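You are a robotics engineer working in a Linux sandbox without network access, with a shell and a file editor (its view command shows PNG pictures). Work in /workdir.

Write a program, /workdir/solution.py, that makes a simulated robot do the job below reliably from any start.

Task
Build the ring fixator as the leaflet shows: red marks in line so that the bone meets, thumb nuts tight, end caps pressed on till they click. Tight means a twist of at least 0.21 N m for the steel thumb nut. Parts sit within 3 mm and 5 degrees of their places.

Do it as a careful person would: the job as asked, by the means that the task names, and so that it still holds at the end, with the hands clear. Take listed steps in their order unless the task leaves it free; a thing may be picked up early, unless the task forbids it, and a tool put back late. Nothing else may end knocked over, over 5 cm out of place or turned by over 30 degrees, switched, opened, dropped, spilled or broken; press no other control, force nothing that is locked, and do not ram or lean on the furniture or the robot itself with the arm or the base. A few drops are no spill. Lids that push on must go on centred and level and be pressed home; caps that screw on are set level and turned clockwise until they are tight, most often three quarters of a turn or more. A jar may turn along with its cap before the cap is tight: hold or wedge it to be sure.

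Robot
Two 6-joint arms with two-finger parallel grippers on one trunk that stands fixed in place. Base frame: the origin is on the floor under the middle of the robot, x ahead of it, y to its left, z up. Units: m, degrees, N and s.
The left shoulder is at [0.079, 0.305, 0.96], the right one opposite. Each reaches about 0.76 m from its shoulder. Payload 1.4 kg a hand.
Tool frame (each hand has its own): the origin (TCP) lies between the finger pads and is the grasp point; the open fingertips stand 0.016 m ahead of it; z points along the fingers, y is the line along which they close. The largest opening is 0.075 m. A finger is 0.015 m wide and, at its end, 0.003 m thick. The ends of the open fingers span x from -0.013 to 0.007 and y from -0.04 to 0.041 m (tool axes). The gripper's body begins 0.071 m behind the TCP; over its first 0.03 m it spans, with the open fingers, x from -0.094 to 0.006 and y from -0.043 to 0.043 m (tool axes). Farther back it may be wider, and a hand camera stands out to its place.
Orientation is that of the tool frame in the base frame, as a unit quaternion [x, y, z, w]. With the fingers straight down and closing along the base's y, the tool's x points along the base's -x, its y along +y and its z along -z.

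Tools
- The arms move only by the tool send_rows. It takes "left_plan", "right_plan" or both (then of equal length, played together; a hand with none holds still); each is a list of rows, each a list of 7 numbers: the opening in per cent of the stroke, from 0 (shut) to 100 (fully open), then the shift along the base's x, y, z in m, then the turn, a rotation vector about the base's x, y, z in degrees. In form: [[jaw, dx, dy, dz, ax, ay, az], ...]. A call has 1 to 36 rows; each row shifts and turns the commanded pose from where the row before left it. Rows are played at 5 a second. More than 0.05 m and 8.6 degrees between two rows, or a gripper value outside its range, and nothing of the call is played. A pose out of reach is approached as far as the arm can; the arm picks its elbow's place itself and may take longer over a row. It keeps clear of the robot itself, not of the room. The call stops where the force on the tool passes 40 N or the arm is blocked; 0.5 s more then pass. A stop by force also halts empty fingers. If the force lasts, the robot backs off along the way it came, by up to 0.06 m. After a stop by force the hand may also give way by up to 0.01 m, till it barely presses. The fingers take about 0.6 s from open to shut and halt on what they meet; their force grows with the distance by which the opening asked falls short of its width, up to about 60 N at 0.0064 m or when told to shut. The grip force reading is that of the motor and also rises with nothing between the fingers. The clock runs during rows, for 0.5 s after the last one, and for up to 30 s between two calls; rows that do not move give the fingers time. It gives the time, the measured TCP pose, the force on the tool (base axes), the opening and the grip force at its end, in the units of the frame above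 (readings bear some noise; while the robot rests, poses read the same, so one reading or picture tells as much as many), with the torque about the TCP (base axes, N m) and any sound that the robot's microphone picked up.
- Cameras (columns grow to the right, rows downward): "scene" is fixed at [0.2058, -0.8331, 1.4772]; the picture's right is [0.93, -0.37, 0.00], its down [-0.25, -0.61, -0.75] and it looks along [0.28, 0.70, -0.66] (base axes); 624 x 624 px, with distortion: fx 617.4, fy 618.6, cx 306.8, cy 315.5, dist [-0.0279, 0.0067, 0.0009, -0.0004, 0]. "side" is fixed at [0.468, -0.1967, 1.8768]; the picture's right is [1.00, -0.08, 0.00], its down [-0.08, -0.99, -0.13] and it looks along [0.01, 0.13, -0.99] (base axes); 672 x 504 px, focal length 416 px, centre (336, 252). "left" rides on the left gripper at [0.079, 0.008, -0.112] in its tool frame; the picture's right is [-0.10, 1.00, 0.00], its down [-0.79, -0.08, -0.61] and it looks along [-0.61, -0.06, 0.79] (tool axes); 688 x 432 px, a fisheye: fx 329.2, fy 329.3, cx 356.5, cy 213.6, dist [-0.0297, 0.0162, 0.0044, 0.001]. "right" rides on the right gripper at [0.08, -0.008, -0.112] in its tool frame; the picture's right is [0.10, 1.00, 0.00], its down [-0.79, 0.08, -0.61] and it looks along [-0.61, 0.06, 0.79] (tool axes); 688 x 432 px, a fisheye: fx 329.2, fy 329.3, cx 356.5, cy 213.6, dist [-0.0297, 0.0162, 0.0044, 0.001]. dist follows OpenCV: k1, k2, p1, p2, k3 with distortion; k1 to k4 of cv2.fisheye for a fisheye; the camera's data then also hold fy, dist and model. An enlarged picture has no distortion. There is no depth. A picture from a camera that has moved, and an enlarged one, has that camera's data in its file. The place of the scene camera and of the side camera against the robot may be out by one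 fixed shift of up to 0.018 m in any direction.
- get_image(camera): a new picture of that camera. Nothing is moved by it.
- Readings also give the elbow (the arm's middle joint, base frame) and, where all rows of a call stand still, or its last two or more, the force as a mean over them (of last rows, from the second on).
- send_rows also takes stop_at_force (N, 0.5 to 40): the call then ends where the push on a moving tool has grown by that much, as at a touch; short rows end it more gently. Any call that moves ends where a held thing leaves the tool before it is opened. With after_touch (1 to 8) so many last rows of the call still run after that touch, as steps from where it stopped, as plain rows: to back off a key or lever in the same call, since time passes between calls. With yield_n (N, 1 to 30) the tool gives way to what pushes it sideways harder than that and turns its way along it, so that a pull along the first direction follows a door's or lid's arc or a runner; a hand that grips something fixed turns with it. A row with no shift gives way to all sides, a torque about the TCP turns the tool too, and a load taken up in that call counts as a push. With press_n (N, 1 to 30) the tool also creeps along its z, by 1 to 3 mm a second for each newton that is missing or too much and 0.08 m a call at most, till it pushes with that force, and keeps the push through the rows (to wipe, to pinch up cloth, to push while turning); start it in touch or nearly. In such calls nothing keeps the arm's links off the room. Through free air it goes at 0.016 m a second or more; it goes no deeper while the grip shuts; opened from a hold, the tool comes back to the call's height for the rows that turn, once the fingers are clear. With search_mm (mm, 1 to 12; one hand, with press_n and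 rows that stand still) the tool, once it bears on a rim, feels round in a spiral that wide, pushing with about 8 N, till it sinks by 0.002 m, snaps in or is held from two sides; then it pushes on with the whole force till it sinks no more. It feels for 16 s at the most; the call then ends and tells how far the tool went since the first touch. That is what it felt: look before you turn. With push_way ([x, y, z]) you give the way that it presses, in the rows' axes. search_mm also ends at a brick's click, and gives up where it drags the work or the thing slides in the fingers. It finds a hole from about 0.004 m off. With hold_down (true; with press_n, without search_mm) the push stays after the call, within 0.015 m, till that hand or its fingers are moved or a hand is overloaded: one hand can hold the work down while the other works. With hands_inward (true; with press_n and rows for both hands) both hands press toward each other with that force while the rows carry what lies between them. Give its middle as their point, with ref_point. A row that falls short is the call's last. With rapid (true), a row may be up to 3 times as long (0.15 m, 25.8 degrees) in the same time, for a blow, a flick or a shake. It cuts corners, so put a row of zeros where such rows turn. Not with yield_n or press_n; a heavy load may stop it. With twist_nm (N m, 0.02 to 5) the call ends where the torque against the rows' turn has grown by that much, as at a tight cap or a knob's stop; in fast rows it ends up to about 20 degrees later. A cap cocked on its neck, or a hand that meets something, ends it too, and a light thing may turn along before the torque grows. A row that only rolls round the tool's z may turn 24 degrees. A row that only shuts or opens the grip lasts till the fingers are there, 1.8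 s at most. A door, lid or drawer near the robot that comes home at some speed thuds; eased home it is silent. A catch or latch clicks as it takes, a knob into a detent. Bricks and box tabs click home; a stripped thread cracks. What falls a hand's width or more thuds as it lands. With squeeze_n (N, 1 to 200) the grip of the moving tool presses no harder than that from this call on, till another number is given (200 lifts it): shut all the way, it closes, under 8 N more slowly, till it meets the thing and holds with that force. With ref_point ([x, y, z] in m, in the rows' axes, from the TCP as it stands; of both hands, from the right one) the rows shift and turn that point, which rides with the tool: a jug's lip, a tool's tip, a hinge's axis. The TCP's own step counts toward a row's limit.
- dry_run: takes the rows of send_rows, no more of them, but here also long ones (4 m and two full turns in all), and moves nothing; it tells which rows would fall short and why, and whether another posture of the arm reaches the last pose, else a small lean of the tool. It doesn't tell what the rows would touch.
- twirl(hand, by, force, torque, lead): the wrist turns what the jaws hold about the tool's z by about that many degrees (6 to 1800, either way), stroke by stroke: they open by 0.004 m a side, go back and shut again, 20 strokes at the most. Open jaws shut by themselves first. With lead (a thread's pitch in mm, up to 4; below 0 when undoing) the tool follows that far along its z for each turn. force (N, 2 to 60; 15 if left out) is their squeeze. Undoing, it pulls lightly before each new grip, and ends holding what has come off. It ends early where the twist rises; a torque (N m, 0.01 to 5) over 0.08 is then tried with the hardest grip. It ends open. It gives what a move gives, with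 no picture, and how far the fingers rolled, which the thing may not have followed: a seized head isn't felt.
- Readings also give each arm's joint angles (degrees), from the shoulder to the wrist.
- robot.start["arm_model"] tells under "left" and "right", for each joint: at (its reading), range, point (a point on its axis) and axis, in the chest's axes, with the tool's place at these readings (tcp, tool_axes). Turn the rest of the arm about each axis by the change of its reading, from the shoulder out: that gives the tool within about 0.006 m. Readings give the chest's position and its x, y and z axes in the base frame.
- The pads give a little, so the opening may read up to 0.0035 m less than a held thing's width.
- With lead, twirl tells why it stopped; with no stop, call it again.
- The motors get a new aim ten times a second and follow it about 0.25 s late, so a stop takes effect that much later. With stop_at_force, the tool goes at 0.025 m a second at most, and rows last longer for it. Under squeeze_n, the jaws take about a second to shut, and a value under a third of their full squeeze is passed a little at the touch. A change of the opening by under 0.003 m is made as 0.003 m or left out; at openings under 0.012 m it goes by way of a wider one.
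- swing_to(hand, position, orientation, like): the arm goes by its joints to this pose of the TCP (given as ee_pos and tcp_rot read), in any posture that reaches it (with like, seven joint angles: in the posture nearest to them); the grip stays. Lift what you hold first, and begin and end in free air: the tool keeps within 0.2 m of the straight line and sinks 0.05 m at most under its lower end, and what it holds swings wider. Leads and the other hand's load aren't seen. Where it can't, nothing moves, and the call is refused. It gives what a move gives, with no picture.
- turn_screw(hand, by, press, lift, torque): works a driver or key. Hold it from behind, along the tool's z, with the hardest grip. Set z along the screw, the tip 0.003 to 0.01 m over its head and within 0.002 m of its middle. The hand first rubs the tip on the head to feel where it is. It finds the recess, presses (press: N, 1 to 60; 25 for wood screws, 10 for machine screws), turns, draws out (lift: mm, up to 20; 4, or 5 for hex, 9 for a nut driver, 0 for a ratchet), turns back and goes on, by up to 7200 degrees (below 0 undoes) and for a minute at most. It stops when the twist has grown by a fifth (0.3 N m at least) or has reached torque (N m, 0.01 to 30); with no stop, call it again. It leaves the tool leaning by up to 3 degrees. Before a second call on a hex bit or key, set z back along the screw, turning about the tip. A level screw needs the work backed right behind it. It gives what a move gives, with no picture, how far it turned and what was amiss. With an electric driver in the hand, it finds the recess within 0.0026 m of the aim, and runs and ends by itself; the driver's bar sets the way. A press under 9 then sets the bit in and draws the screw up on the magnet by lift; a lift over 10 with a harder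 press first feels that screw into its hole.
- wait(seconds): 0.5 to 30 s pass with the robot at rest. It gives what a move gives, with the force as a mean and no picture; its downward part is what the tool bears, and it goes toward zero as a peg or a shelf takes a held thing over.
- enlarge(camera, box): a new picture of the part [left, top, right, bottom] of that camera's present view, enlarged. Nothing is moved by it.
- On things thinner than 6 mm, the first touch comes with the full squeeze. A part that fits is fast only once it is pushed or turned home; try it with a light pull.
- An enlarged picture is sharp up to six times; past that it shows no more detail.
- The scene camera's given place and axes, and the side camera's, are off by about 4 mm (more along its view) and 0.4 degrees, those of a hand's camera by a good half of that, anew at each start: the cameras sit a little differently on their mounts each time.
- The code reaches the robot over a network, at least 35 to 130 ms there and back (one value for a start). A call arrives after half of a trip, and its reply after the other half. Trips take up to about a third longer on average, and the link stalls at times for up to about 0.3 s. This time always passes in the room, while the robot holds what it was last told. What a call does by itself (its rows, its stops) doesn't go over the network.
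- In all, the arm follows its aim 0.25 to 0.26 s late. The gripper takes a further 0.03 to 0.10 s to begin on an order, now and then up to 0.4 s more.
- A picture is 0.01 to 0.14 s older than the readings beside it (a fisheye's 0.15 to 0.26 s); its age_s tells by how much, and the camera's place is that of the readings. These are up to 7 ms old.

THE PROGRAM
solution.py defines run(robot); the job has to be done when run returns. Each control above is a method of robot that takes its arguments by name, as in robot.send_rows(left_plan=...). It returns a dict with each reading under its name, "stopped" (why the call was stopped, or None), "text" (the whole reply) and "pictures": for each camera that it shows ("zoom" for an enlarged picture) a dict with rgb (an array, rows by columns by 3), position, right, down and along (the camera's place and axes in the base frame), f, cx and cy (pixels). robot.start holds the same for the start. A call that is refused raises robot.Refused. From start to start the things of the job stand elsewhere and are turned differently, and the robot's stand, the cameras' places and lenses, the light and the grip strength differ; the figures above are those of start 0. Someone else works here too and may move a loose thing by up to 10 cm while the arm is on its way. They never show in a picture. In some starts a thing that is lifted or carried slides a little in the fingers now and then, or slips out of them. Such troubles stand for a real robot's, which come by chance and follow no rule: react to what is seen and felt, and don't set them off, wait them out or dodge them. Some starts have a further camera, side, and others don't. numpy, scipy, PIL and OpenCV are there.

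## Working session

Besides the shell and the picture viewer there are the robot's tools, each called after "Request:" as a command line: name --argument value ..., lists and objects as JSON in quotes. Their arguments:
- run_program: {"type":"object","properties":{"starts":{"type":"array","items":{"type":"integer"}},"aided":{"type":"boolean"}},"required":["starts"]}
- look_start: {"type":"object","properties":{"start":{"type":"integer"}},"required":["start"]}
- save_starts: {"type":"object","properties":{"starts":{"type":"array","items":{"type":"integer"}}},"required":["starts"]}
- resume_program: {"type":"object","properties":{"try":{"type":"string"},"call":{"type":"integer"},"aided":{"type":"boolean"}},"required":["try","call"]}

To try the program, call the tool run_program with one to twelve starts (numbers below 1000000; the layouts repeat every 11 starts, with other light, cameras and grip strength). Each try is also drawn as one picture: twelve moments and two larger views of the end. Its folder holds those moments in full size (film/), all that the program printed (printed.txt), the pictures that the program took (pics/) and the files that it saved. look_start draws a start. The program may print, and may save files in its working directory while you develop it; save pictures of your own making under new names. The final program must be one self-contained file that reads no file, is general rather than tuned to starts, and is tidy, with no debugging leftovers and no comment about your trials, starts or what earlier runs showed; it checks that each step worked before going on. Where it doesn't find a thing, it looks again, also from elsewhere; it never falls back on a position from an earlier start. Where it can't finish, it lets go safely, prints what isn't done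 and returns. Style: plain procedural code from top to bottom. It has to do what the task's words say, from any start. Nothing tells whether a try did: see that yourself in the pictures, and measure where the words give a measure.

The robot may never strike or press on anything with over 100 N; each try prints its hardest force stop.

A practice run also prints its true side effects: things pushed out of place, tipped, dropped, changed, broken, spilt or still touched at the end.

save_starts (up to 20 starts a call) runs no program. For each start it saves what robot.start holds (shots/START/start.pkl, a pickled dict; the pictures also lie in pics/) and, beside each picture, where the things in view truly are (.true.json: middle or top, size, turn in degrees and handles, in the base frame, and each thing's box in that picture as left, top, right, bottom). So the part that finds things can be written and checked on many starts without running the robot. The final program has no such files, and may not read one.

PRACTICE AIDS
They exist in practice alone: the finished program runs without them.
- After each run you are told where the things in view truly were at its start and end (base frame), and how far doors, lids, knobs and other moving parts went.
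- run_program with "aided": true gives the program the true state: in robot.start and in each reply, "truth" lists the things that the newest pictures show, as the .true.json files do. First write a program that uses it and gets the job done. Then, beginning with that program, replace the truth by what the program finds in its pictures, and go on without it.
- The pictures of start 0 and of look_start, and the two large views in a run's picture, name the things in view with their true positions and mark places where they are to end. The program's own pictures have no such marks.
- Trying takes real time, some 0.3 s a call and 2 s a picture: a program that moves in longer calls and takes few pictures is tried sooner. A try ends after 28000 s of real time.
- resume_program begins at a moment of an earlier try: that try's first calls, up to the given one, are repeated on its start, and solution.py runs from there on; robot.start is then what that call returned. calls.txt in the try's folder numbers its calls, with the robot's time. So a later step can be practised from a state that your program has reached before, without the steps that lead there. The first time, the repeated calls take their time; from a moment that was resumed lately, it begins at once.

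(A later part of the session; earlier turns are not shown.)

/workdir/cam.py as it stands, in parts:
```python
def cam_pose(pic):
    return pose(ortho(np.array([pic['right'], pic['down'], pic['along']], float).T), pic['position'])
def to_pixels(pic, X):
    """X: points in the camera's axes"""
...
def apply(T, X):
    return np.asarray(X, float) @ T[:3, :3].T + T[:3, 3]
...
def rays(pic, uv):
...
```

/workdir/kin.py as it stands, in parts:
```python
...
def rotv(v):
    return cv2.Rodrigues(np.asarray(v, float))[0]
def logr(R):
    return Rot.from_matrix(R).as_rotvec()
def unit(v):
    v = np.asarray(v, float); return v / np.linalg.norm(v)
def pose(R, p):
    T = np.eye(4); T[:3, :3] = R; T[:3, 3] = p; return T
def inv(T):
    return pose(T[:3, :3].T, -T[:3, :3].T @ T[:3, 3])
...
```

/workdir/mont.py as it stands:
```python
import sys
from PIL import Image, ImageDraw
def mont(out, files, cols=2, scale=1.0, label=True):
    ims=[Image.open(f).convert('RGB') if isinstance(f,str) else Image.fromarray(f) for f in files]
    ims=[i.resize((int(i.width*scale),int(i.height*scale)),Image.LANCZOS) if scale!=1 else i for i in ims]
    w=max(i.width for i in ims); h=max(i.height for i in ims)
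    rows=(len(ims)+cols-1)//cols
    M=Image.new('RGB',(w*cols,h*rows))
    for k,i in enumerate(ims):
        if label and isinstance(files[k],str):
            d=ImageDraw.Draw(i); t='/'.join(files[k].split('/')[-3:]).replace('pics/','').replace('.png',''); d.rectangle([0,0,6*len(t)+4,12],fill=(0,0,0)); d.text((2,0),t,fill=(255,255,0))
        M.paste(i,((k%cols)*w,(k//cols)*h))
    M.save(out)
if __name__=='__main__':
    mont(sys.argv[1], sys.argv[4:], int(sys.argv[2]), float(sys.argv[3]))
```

View /workdir/tmp/a.png

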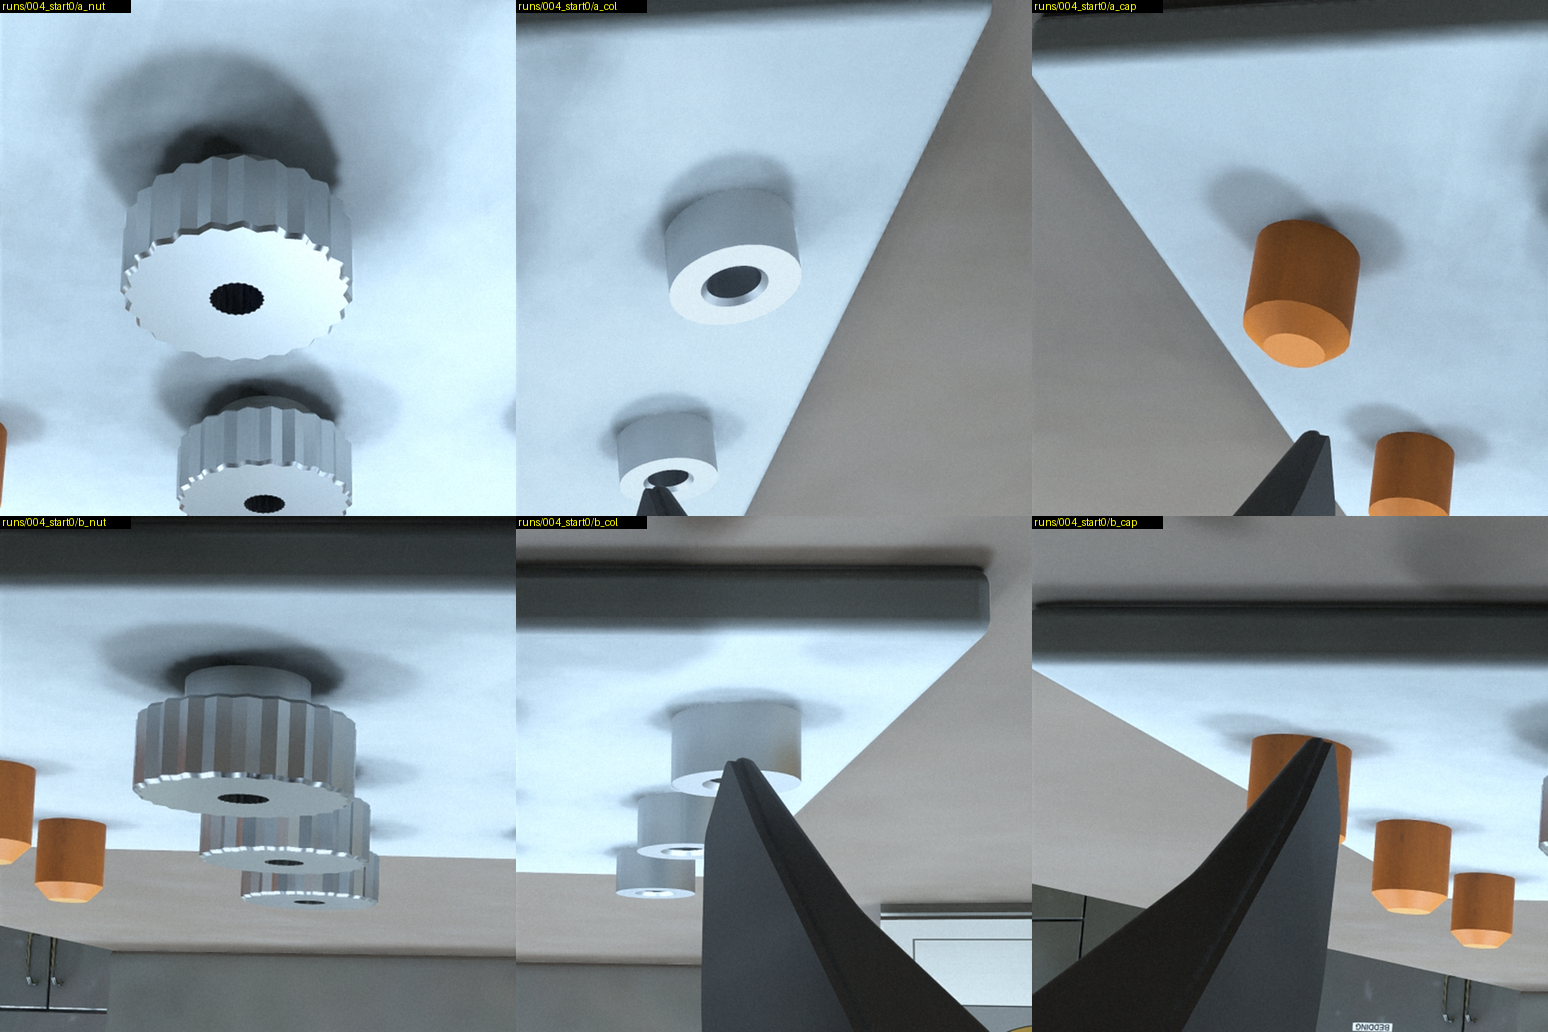

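View /workdir/tmp/b.png

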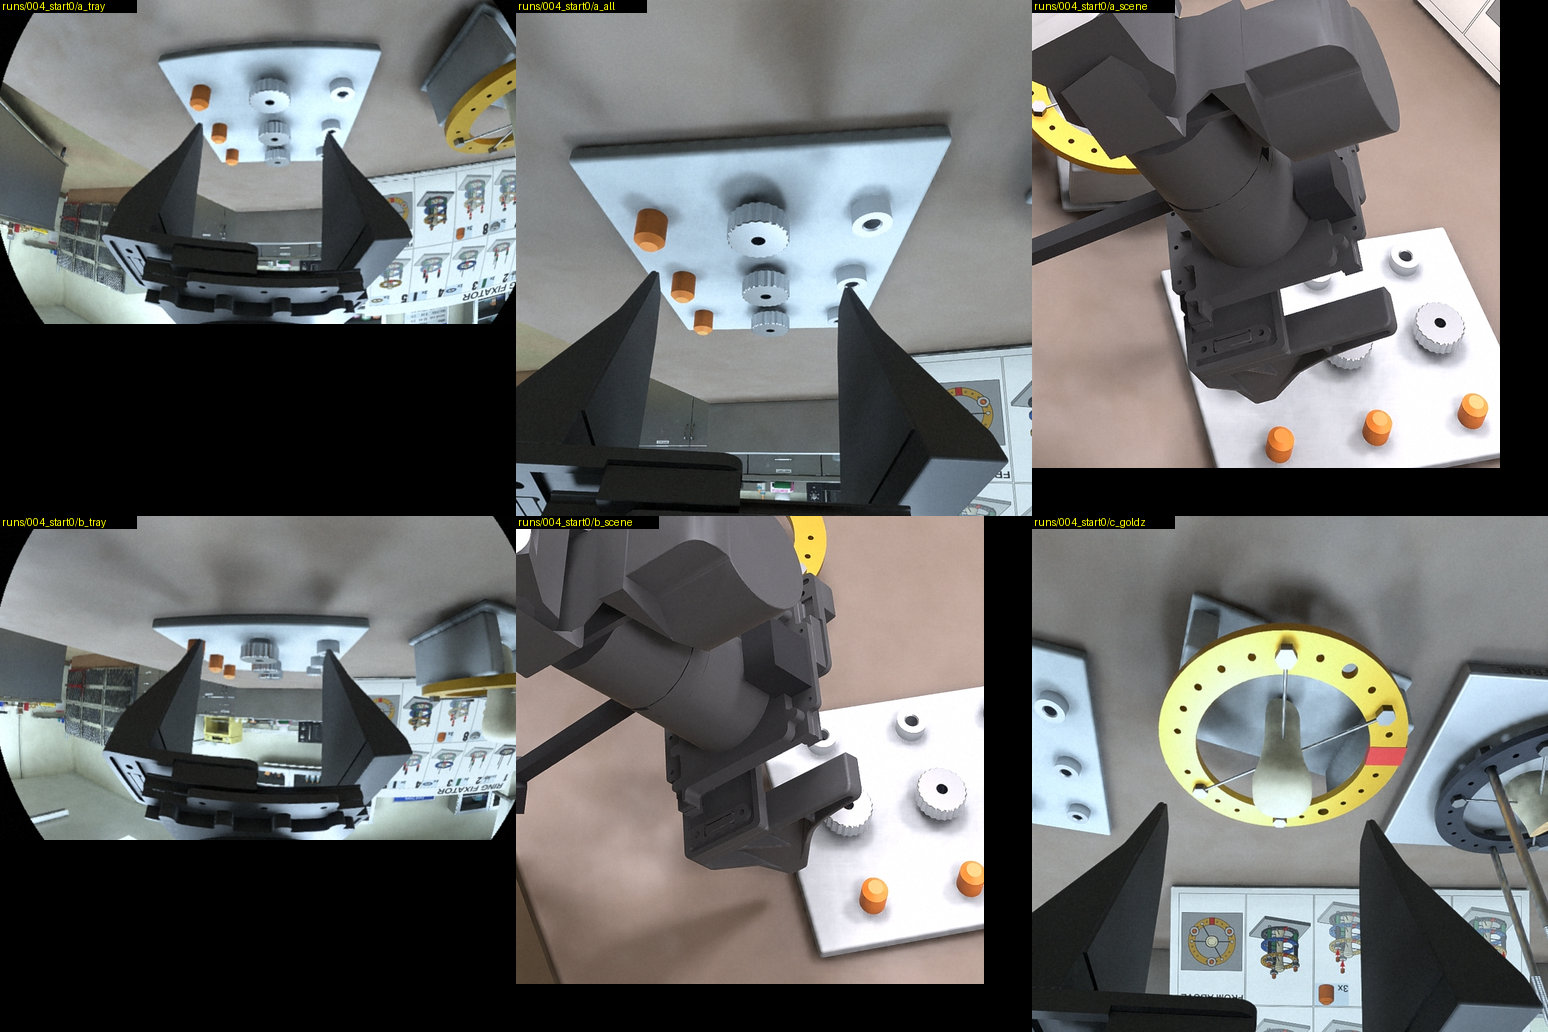

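View /workdir/tmp/c.png

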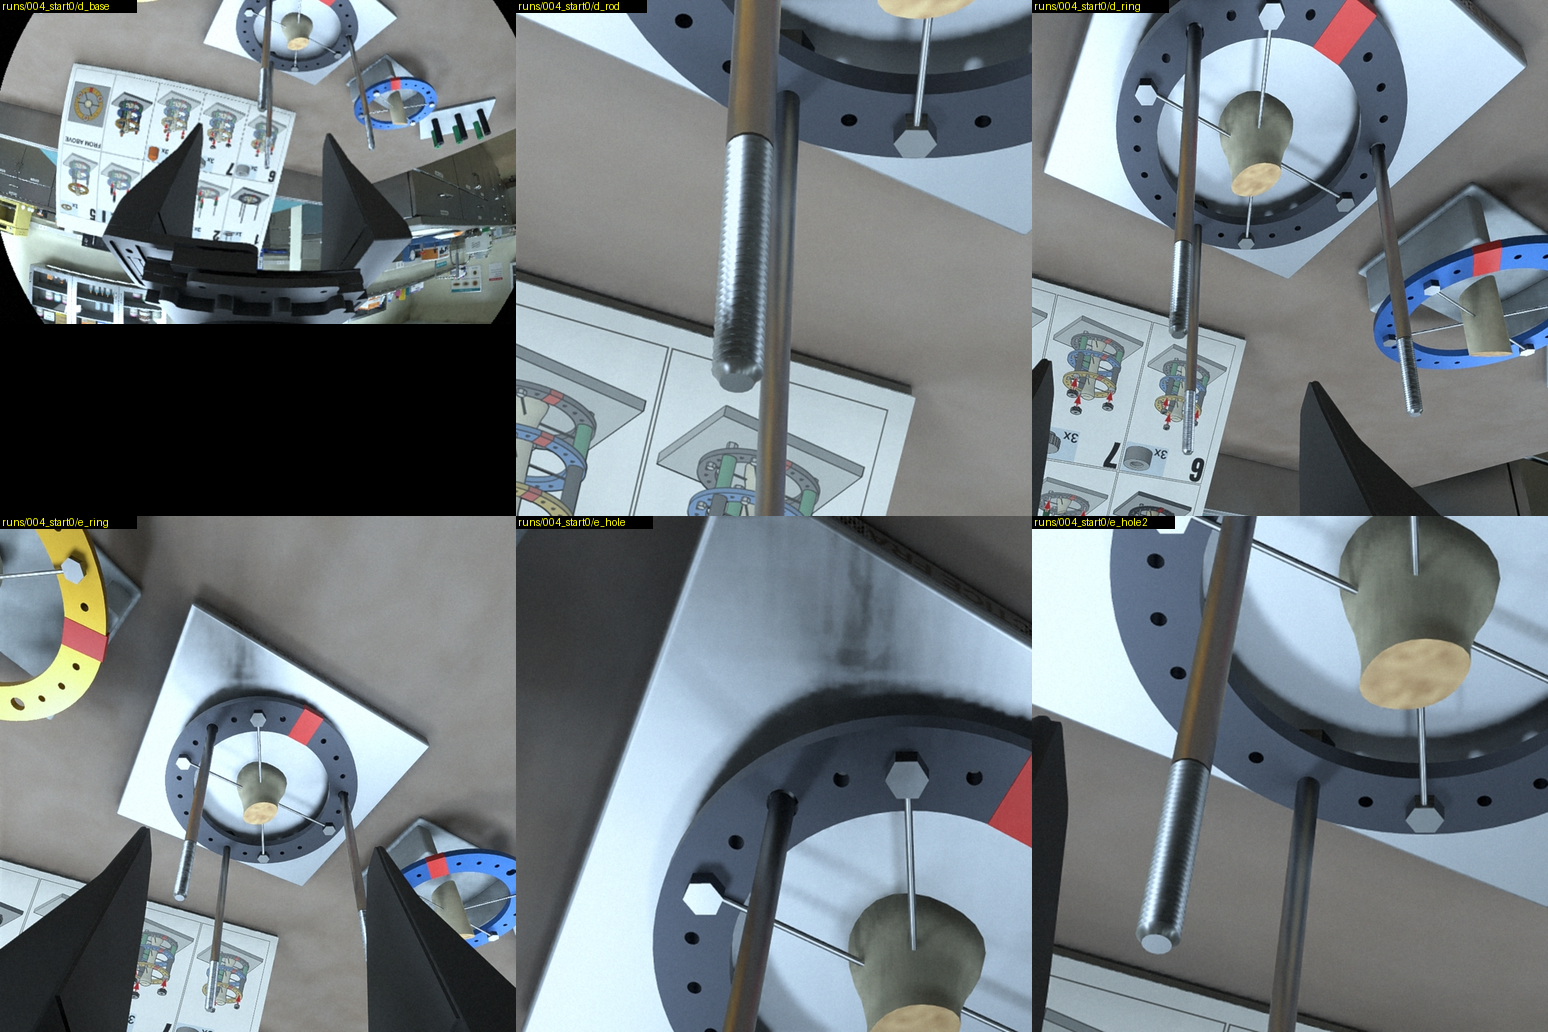

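View /workdir/tmp/d.png

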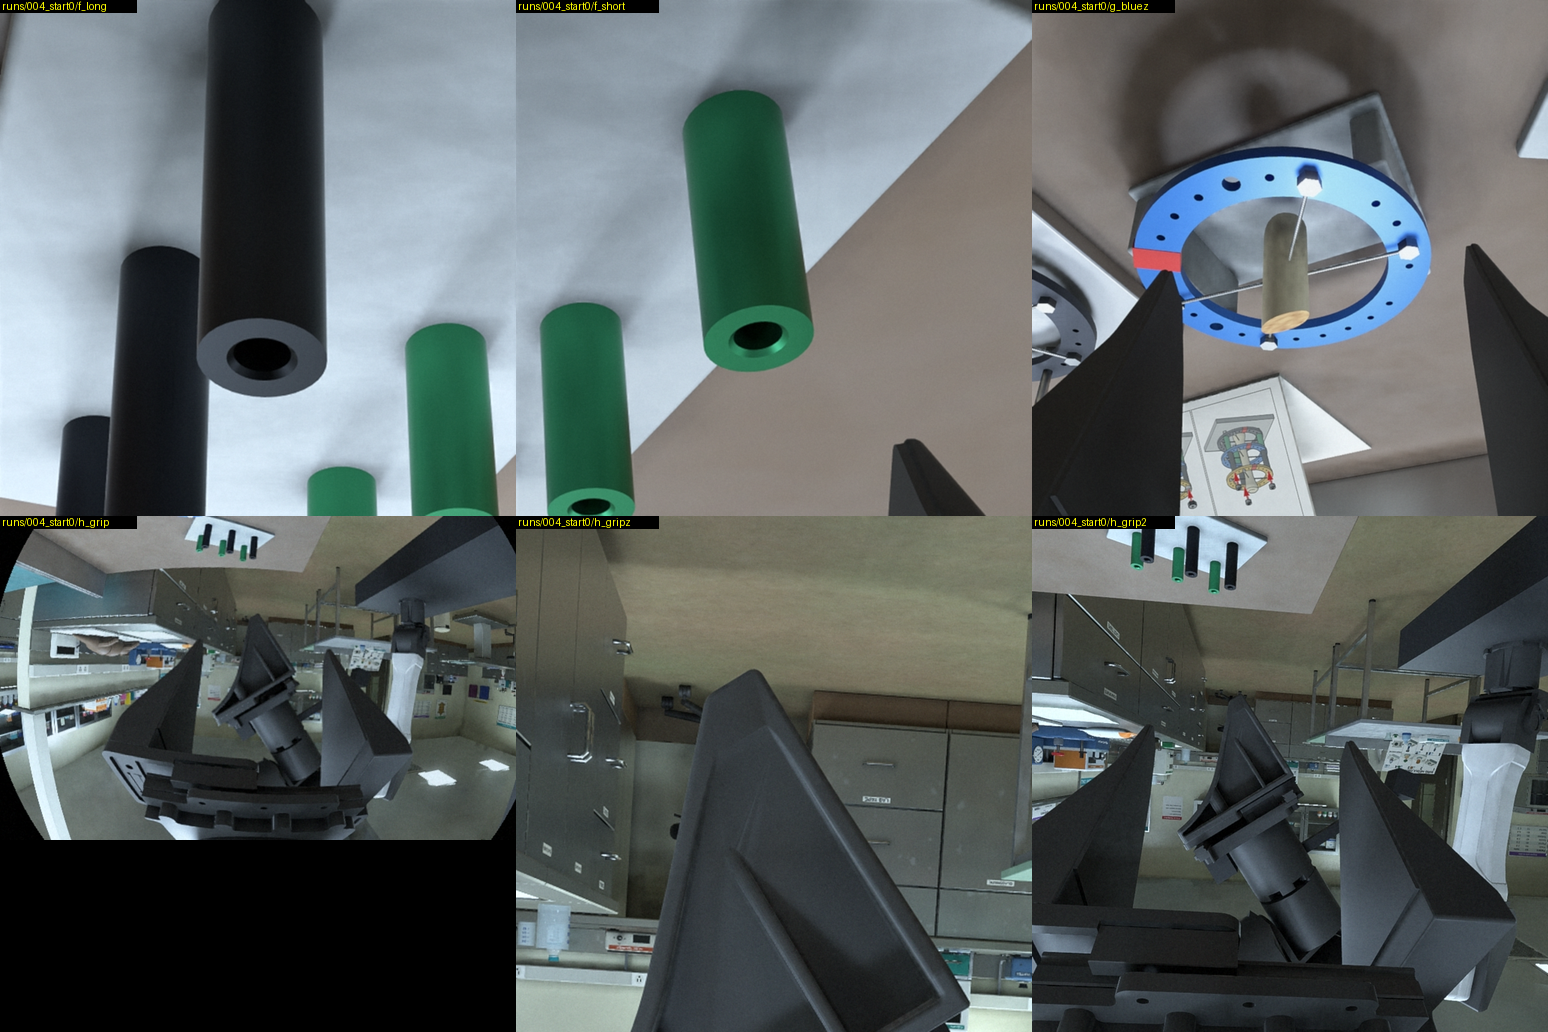

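```bash
cd /workdir; cat > vis.py << 'EOF'

def circle(r, z, n, centre=(0, 0)):
    a = (np.arange(n) + 0.5) * 2 * np.pi / n
    c, s = np.cos(a), np.sin(a)
    return np.c_[centre[0] + r * c, centre[1] + r * s, np.full(n, z)], np.c_[-s, c, np.zeros(n)], np.c_[c, s, np.zeros(n)]
def segment(a, b, n):
    a, b = np.asarray(a, float), np.asarray(b, float)
    return a + ((np.arange(n) + 0.5) / n)[:, None] * (b - a), np.tile(unit(b - a), (n, 1))
def join(parts):
    return np.vstack([p[0] for p in parts]), np.vstack([p[1] for p in parts])
def hidden(X, eye, r, z0, z1, centre=(0, 0)):
    """Which of the points X an upright solid cylinder hides from the eye."""
    d = eye - X; o = X[:, :2] - centre
    a = (d[:, :2] ** 2).sum(1) + 1e-12; b = (o * d[:, :2]).sum(1); disc = b * b - a * ((o * o).sum(1) - r * r)
    s = np.sqrt(np.maximum(disc, 0)); dz = np.where(np.abs(d[:, 2]) < 1e-9, 1e-9, d[:, 2])
    ta, tb = (z0 - X[:, 2]) / dz, (z1 - X[:, 2]) / dz
    lo = np.maximum.reduce([(-b - s) / a, np.minimum(ta, tb), np.zeros(len(X))])
    hi = np.minimum.reduce([(-b + s) / a, np.maximum(ta, tb), np.ones(len(X))])
    return (disc > 0) & (hi > lo)
def flanks(r, z0, z1, eye, n, centre=(0, 0), r1=None):
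    v = eye[:2] - centre; D = np.linalg.norm(v); a = np.arctan2(v[1], v[0]); b = np.arccos(min(r / D, 1))
    out = []
    for t in (a - b, a + b):
        u = np.array([np.cos(t), np.sin(t)])
        out.append(segment(np.r_[centre + r * u, z0], np.r_[centre + (r if r1 is None else r1) * u, z1], n))
    return join(out)
def tube_edges(r, z0, z1, eye, gap, centre=(0, 0), bore=0):
    parts = [flanks(r, z0, z1, eye, max(3, int((z1 - z0) / gap)), centre)]
    for z, face in ((z0, eye[2] < z0), (z1, eye[2] > z1)):
        X, t, n = circle(r, z, max(12, int(6.28 * r / gap)), centre)
        k = face | (((eye - X) * n).sum(1) > 0); parts.append((X[k], t[k]))
        if face and bore: parts.append(circle(bore, z, max(8, int(6.28 * bore / gap)), centre))
    return join(parts)
def smooth(pic):
    if 'soft' not in pic:
        pic['soft'] = cv2.GaussianBlur(np.sqrt(pic['rgb'].astype(np.float32) / 255 + 0.02), (0, 0), 0.8)
    return pic['soft']
def image_edges(pic, T, X, t):
    uv = to_pixels(pic, apply(T, X)); d = to_pixels(pic, apply(T, X + 1e-4 * t)) - uv
    d /= np.linalg.norm(d, axis=1)[:, None] + 1e-12
    return uv, np.c_[-d[:, 1], d[:, 0]]
def inside(pic, uv, m=2):
    H, W = pic['rgb'].shape[:2]
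    return (uv[:, 0] > m) & (uv[:, 1] > m) & (uv[:, 0] < W - 1 - m) & (uv[:, 1] < H - 1 - m)
def profiles(pic, uv, n, half, along=2.0):
    s = np.arange(-half - 1, half + 2, dtype=np.float32); t = np.c_[n[:, 1], -n[:, 0]]
    P = 0
    for k in (-2, -1, 0, 1, 2):
        g = (uv + t * k * along / 2)[:, None] + s[None, :, None] * n[:, None]
        P = P + cv2.remap(smooth(pic), g.astype(np.float32), None, cv2.INTER_LINEAR, borderMode=cv2.BORDER_REPLICATE)
    return np.linalg.norm(P[:, 2:] - P[:, :-2], axis=2) / 10
def nearest_edges(pic, uv, n, half, floor=0.004):
    G = profiles(pic, uv, n, half + 1)
    a, b, c = G[:, :-2], G[:, 1:-1], G[:, 2:]
    off = np.arange(-half, half + 1) + 0.5 * (a - c) / np.minimum(a - 2 * b + c, -1e-9)
    score = np.where((b >= a) & (b > c) & (b > floor), np.sqrt(b) * np.exp(-0.5 * (np.clip(off, -99, 99) / (0.6 * half)) ** 2), 0)
    k = score.argmax(1); i = np.arange(len(uv))
    return off[i, k], np.where(score[i, k] > 0, b[i, k], 0)
def gradients(pic):
    if 'grad' not in pic:
        I = smooth(pic); gx = cv2.Sobel(I, -1, 1, 0, scale=0.125); gy = cv2.Sobel(I, -1, 0, 1, scale=0.125)
        xx, yy, xy = (gx * gx).sum(2), (gy * gy).sum(2), (gx * gy).sum(2)
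        F = np.dstack([xx - yy, 2 * xy]); m = cv2.GaussianBlur(xx + yy, (0, 0), 1.0)
        pic['grad'] = cv2.GaussianBlur(F, (0, 0), 1.0) / (m[..., None] + 0.01 ** 2)
    return pic['grad']
def shift_scores(pic, uv, n, reach, blur=1.5):
    """How well the edges (uv, normals n) agree with the picture at each shift within reach."""
    F = cv2.GaussianBlur(gradients(pic), (0, 0), blur); H, W = F.shape[:2]
    F = cv2.copyMakeBorder(F, 2 * reach, 2 * reach, 2 * reach, 2 * reach, cv2.BORDER_CONSTANT)
    S = np.zeros((2 * reach + 1, 2 * reach + 1), np.float32)
    for (u, v), (a, b) in zip(np.round(uv).astype(int), n):
        if -reach <= u < W + reach and -reach <= v < H + reach:
            S += F[v + reach:v + 3 * reach + 1, u + reach:u + 3 * reach + 1] @ np.float32([a * a - b * b, 2 * a * b])
    return S / max(len(uv), 1)
def twist(x):
    return pose(rotv(x[3:]), x[:3])
def fit_pose(views, T, edges, sigma, halves=(12, 8, 5, 3, 2, 2), T_prior=None):
    """views: (picture, transform into its camera); T: the model's pose; returns the pose that lays the model's edges on the pictures'."""
    T0 = T if T_prior is None else T_prior; sigma = np.asarray(sigma, float)
    for half in halves:
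        rows = []
        for pic, V in views:
            C = V @ T; X, t = edges(inv(C)[:3, 3]); uv, n = image_edges(pic, C, X, t)
            k = inside(pic, uv) & (apply(C, X)[:, 2] > 0.02)
            if not k.any(): continue
            X, uv, n = X[k], uv[k], n[k]
            d, g = nearest_edges(pic, uv, n, half)
            J = np.stack([((to_pixels(pic, apply(C @ twist(e * 1e-5), X)) - uv) * n).sum(1) / 1e-5 for e in np.eye(6)], 1)
            rows.append(np.c_[J, d, g])
        if not rows: return T, 0, np.inf, np.diag(sigma ** 2)
        rows = np.vstack(rows); J, d, g = rows[:, :6], rows[:, 6], rows[:, 7]
        D = inv(T) @ T0; back = np.r_[D[:3, 3], logr(D[:3, :3])]; x = np.zeros(6)
        for c in (half, half * 0.6, half * 0.4, half * 0.3):
            w = np.minimum(g / 0.015, 1) / (1 + ((d - J @ x) / max(c, 0.6)) ** 2) ** 2 / (1 + half / 3)
            H = J.T @ (J * w[:, None]) + np.diag(sigma ** -2)
            x = np.linalg.solve(H, J.T @ (w * d) + back / sigma ** 2)
        T = T @ twist(x)
    res = d - J @ x; good = (g > 0) & (np.abs(res) < 1.2)
    return T, good.mean(), np.sqrt((res[good] ** 2).mean()) if good.any() else np.inf, np.linalg.inv(H)
def slide(pic, C, edges, reach, blur=1.5, scales=(1,)):
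    """Shifts the model's pose C (in the camera's axes) across the picture to its best match."""
    X, t = edges(inv(C)[:3, 3]); uv, n = image_edges(pic, C, X, t)
    k = inside(pic, uv, -reach / 2); X, uv, n = X[k], uv[k], n[k]
    mid = apply(C, X.mean(0)); m = to_pixels(pic, mid); best = None
    for s in scales:
        S = shift_scores(pic, m + (uv - m) * s, n, reach, blur); v, u = np.unravel_index(S.argmax(), S.shape)
        if best is None or S[v, u] > best[0]: best = S[v, u], u - reach, v - reach, s
    score, du, dv, s = best
    d = rays(pic, m + [du, dv])[0]
    C = C.copy(); C[:3, 3] += d * np.linalg.norm(mid) / s - mid
    return C, score
EOF
cat > dev.py << 'EOF'
exec(open('/workdir/kin.py').read()); exec(open('/workdir/cam.py').read()); exec(open('/workdir/vis.py').read())
from mont import mont
np.set_printoptions(precision=4, suppress=True, linewidth=200)
def load(f): return pickle.load(open(f,'rb'))
def draw(pic, C, edges, im=None, col=(255,0,255), k=1):
    im = cv2.resize(pic['rgb'],None,fx=k,fy=k,interpolation=cv2.INTER_CUBIC) if im is None else im
    X,t = edges(inv(C)[:3,3]); uv=to_pixels(pic,apply(C,X))
    for u,v in uv:
        if abs(u)<3000 and abs(v)<3000: cv2.circle(im,(int(round(((u+.5)*k-.5)*16)),int(round(((v+.5)*k-.5)*16))),14,col,-1,cv2.LINE_AA,4)
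    return im
EOF
cat > t1.py << 'EOF'
from dev import *
D='runs/004_start0/'
G=dict(ro=0.07,ri=0.05,th=0.006,rh=0.06,hs=0.0018,hb=0.0038,mw=0.006, zr=0.026, pt=0.012, px=0.09,py=0.085, rod=0.173, rr=0.003, zt=0.137, ch=0.0012)
def ring_edges(eye,z=0,G=G):
    parts=[]
    for r,sg in ((G['ro'],1),(G['ri'],-1)):
        X,t,n=circle(r,z,120); parts.append((X,t))
        X,t,n=circle(r,z-G['th'],120); k=sg*((eye-X)*n).sum(1)>0.2*np.linalg.norm(eye); parts.append((X[k],t[k]))
    for a in range(0,360,15):
        if a in (270,90,0,180,120,300): continue
        c=G['rh']*np.array([np.cos(np.radians(a)),np.sin(np.radians(a))])
        parts.append(circle(G['hb'] if a in (210,330) else G['hs'],z,10,c))
    for s in (-1,1): parts.append(segment([s*G['mw'],-0.051,z],[s*G['mw'],-0.069,z],10))
    return join(parts)
def base_edges(eye,G=G):
    parts=[ring_edges(eye,G['zr'],G)]
    c=np.array([[1,1],[-1,1],[-1,-1],[1,-1]])*[G['px'],G['py']]
    for i in range(4): parts.append(segment(np.r_[c[i],G['pt']],np.r_[c[i-1],G['pt']],30))
    for a in (90,210,330):
        c=G['rh']*np.array([np.cos(np.radians(a)),np.sin(np.radians(a))])
        parts.append(flanks(G['rr'],G['zr'],G['rod']-G['ch'],eye,40,c))
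        parts.append(circle(G['rr']-G['ch'],G['rod'],12,c))
        X,t,n=circle(G['rr'],G['zt'],16,c); k=((eye-X)*n).sum(1)>0; parts.append((X[k],t[k]))
    return join(parts)
if __name__=='__main__':
    ims=[]
    for f,T,e in [('c_goldz',pose(rotv([0,0,np.radians(-177)]),[0.484,-0.293,0.786]),ring_edges),('g_bluez',pose(rotv([0,0,np.radians(-35)]),[0.548,0.1,0.786]),ring_edges),('d_ring',pose(rotv([0,0,np.radians(-90)]),[0.533,-0.1,0.74]),base_edges),('e_ring',pose(rotv([0,0,np.radians(-90)]),[0.533,-0.1,0.74]),base_edges)]:
        pic,r=load(D+f+'.pkl'); C0=inv(cam_pose(pic))@T
        im=draw(pic,C0,e,col=(0,255,0))
        C,s=slide(pic,C0,e,50,2.5,(0.94,0.97,1,1.03,1.06))
        C,q,rms,cov=fit_pose([(pic,np.eye(4))],C,e,[0.02]*3+[0.1]*3,(16,12,12,8,8,5,3,2,2))
        Tw=cam_pose(pic)@C
        print(f,s,q,rms,Tw[:3,3]-T[:3,3],np.degrees(logr(Tw[:3,:3]@T[:3,:3].T)))
        ims.append(draw(pic,C,e))
    mont('tmp/a.png',ims,2)
EOF
python3 t1.py
```

```text
c_goldz 0.46033654 0.8773584905660378 0.28963771306076275 [-0.0004 -0.0006 -0.0006] [-1.0624  0.8128  1.8558]
g_bluez 0.5000015 0.871268656716418 0.41453294584286604 [-0.0053 -0.0043  0.0046] [-0.4445 -0.4217 -2.4104]
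d_ring 0.35476223 0.7637614678899083 0.38638364395570907 [ 0.001  -0.0051  0.0014] [-0.9719  0.1883  1.4273]
e_ring 0.45057473 0.788135593220339 0.5005647860917644 [-0.0003 -0.0004  0.0016] [-0.3454  0.1416  1.8725]
```

View /workdir/tmp/a.png

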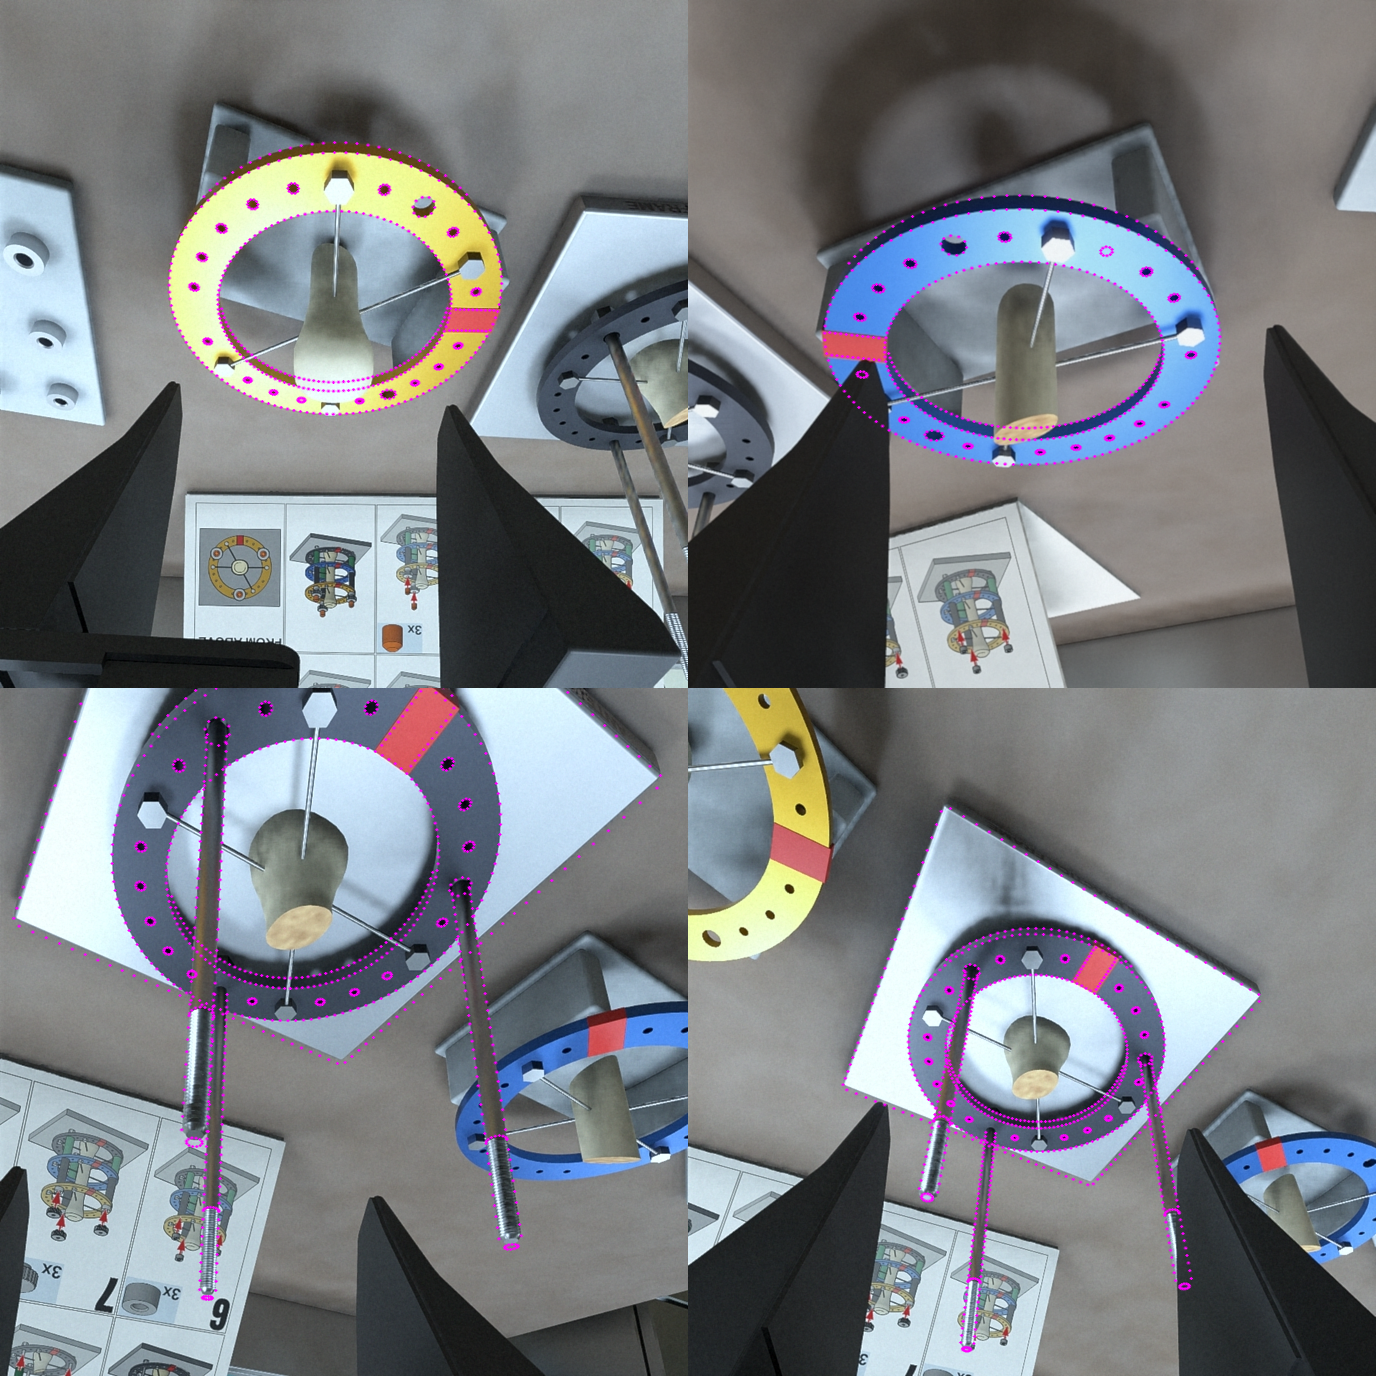

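```bash
cd /workdir; cat >> dev.py << 'EOF'
import json
from PIL import Image
def loadpic(f):
    p=json.load(open(f+'.json')); p['rgb']=np.array(Image.open(f+'.png').convert('RGB'))
    for k in ('position','right','down','along','dist'):
        if k in p: p[k]=np.array(p[k])
    return p
def calib(views, G, names, halves=(10,8,6,5,4,3,3,2,2,2), sig=None):
    """views: list of [pic, C, fn(eye,G)]"""
    G=dict(G); n=len(names)
    for half in halves:
        N=6*len(views)+n; A=[];B=[];Wt=[]
        for i,(pic,C,fn) in enumerate(views):
            eye=inv(C)[:3,3]; X,t=fn(eye,G); uv,nn=image_edges(pic,C,X,t); k=inside(pic,uv)
            J=np.zeros((len(X),N))
            for j,e in enumerate(np.eye(6)): J[:,6*i+j]=((to_pixels(pic,apply(C@twist(e*1e-6),X))-uv)*nn).sum(1)/1e-6
            for j,nm in enumerate(names):
                G2=dict(G); G2[nm]+=1e-8; X2=fn(eye,G2)[0]
                if len(X2)==len(X): J[:,6*len(views)+j]=((to_pixels(pic,apply(C,X2))-uv)*nn).sum(1)/1e-8
            d,g=nearest_edges(pic,uv[k],nn[k],half); A.append(J[k]);B.append(d);Wt.append(g)
        J=np.vstack(A);d=np.concatenate(B);g=np.concatenate(Wt);x=np.zeros(N)
        pr=np.r_[np.tile([0.01]*3+[0.05]*3 if sig is None else sig,len(views)),[0.002]*n]
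        for c in (half,half*.6,half*.4,half*.3):
            w=np.minimum(g/0.015,1)/(1+((d-J@x)/max(c,.6))**2)**2
            H=J.T@(J*w[:,None])+np.diag(pr**-2); x=np.linalg.solve(H,J.T@(w*d))
        for i,v in enumerate(views): v[1]=v[1]@twist(x[6*i:6*i+6])
        for j,nm in enumerate(names): G[nm]+=x[6*len(views)+j]
    res=d-J@x; good=(g>0)&(abs(res)<1.2); sd=np.sqrt(np.diag(np.linalg.inv(H)))[-n:]
    print('inl %.2f rms %.2f'%(good.mean(),np.sqrt((res[good]**2).mean())),' '.join('%s=%.2f(%.2f)'%(nm,G[nm]*1000,s*1000) for nm,s in zip(names,sd)))
    return G
EOF
cat > t2.py << 'EOF'
from t1 import *
G['zr']=0.028; G['rod']=0.173; G['zt']=0.138; G['pt']=0.012
B=pose(rotv([0,0,np.radians(-90)]),[0.533,-0.1,0.74])
views=[]
def base2(eye,G):
    X,t=base_edges(eye,G); parts=[(X,t)]
    c=np.array([[1,1],[-1,1],[-1,-1],[1,-1]])*[G['px'],G['py']]
    for i in range(4):
        m=(c[i]+c[i-1])/2
        if (eye[:2]-m)@m>0: parts.append(segment(np.r_[c[i],0],np.r_[c[i-1],0],30))
    return join(parts)
def add(pic,T,fn,C=None,reach=40):
    if C is None:
        C=inv(cam_pose(pic))@T
        C,s=slide(pic,C,lambda e:fn(e,G),reach,2.5,(0.97,1,1.03))
    C,q,rms,cov=fit_pose([(pic,np.eye(4))],C,lambda e:fn(e,G),[0.02]*3+[0.1]*3,(16,12,12,8,8,5,3))
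    views.append([pic,C,fn]); return C
for f in ['d_ring','e_ring']:
    C=add(load(D+f+'.pkl')[0],B,base2)
    for g in {'d_ring':['d_rod'],'e_ring':['e_hole','e_hole2']}[f]: add(load(D+g+'.pkl')[0],B,base2,C)
for f in ['006','012']: add(loadpic('runs/002_start0/pics/%s_zoom'%f),B,base2)
rf=lambda e,G:ring_edges(e,0,G)
Gd=pose(rotv([0,0,np.radians(-177)]),[0.484,-0.293,0.786]); Bl=pose(rotv([0,0,np.radians(-35)]),[0.548,0.1,0.786])
add(load(D+'c_goldz.pkl')[0],Gd,rf); add(load(D+'g_bluez.pkl')[0],Bl,rf)
for f,T in [('007',Gd),('008',Bl),('013',Gd),('014',Bl)]: add(loadpic('runs/002_start0/pics/%s_zoom'%f),T,rf,reach=70)
G2=calib(views,G,[k for k in G if k!='rh'])
for v in views: 
    T=cam_pose(v[0])@v[1]; print(T[:3,3],np.degrees(logr(T[:3,:3])))
mont('tmp/a.png',[draw(v[0],v[1],lambda e:v[2](e,G2)) for v in [views[i] for i in (0,1,4,5)]],2)
EOF
python3 t2.py
```

```text
inl 0.90 rms 0.33 ro=70.01(0.02) ri=49.90(0.02) th=5.91(0.03) hs=1.72(0.01) hb=3.70(0.03) mw=7.07(0.03) zr=30.47(0.18) pt=13.94(0.20) px=89.24(0.04) py=83.83(0.05) rod=175.54(0.21) rr=2.94(0.01) zt=142.04(0.21) ch=0.98(0.03)
[ 0.5339 -0.1052  0.7371] [ -0.9021  -0.6331 -88.6076]
[ 0.5338 -0.1053  0.7373] [ -0.8623  -0.6496 -88.5965]
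[ 0.5318 -0.101   0.7383] [ -0.8516  -0.0577 -88.1389]
[ 0.5321 -0.1007  0.738 ] [ -0.7501  -0.0954 -88.1488]
[ 0.5316 -0.1008  0.7386] [ -0.7784  -0.0253 -88.1554]
[ 0.5357 -0.0942  0.728 ] [ -0.2622   0.2502 -89.949 ]
[ 0.5408 -0.0994  0.73  ] [ -0.0359  -0.224  -90.0122]
[ 0.4835 -0.2936  0.7855] [  -1.2976   -1.5831 -175.13  ]
[0.5425 0.0958 0.7907] [ -0.3463  -0.5279 -37.3823]
[ 0.4875 -0.2865  0.7767] [  -0.4578    0.0693 -176.7679]
[0.551  0.1062 0.7761] [ -0.067    0.2959 -34.9661]
[ 0.492  -0.2914  0.7804] [   0.2344   -0.2254 -176.8226]
[0.5557 0.1007 0.7792] [ -0.035   -0.1378 -35.017 ]
```

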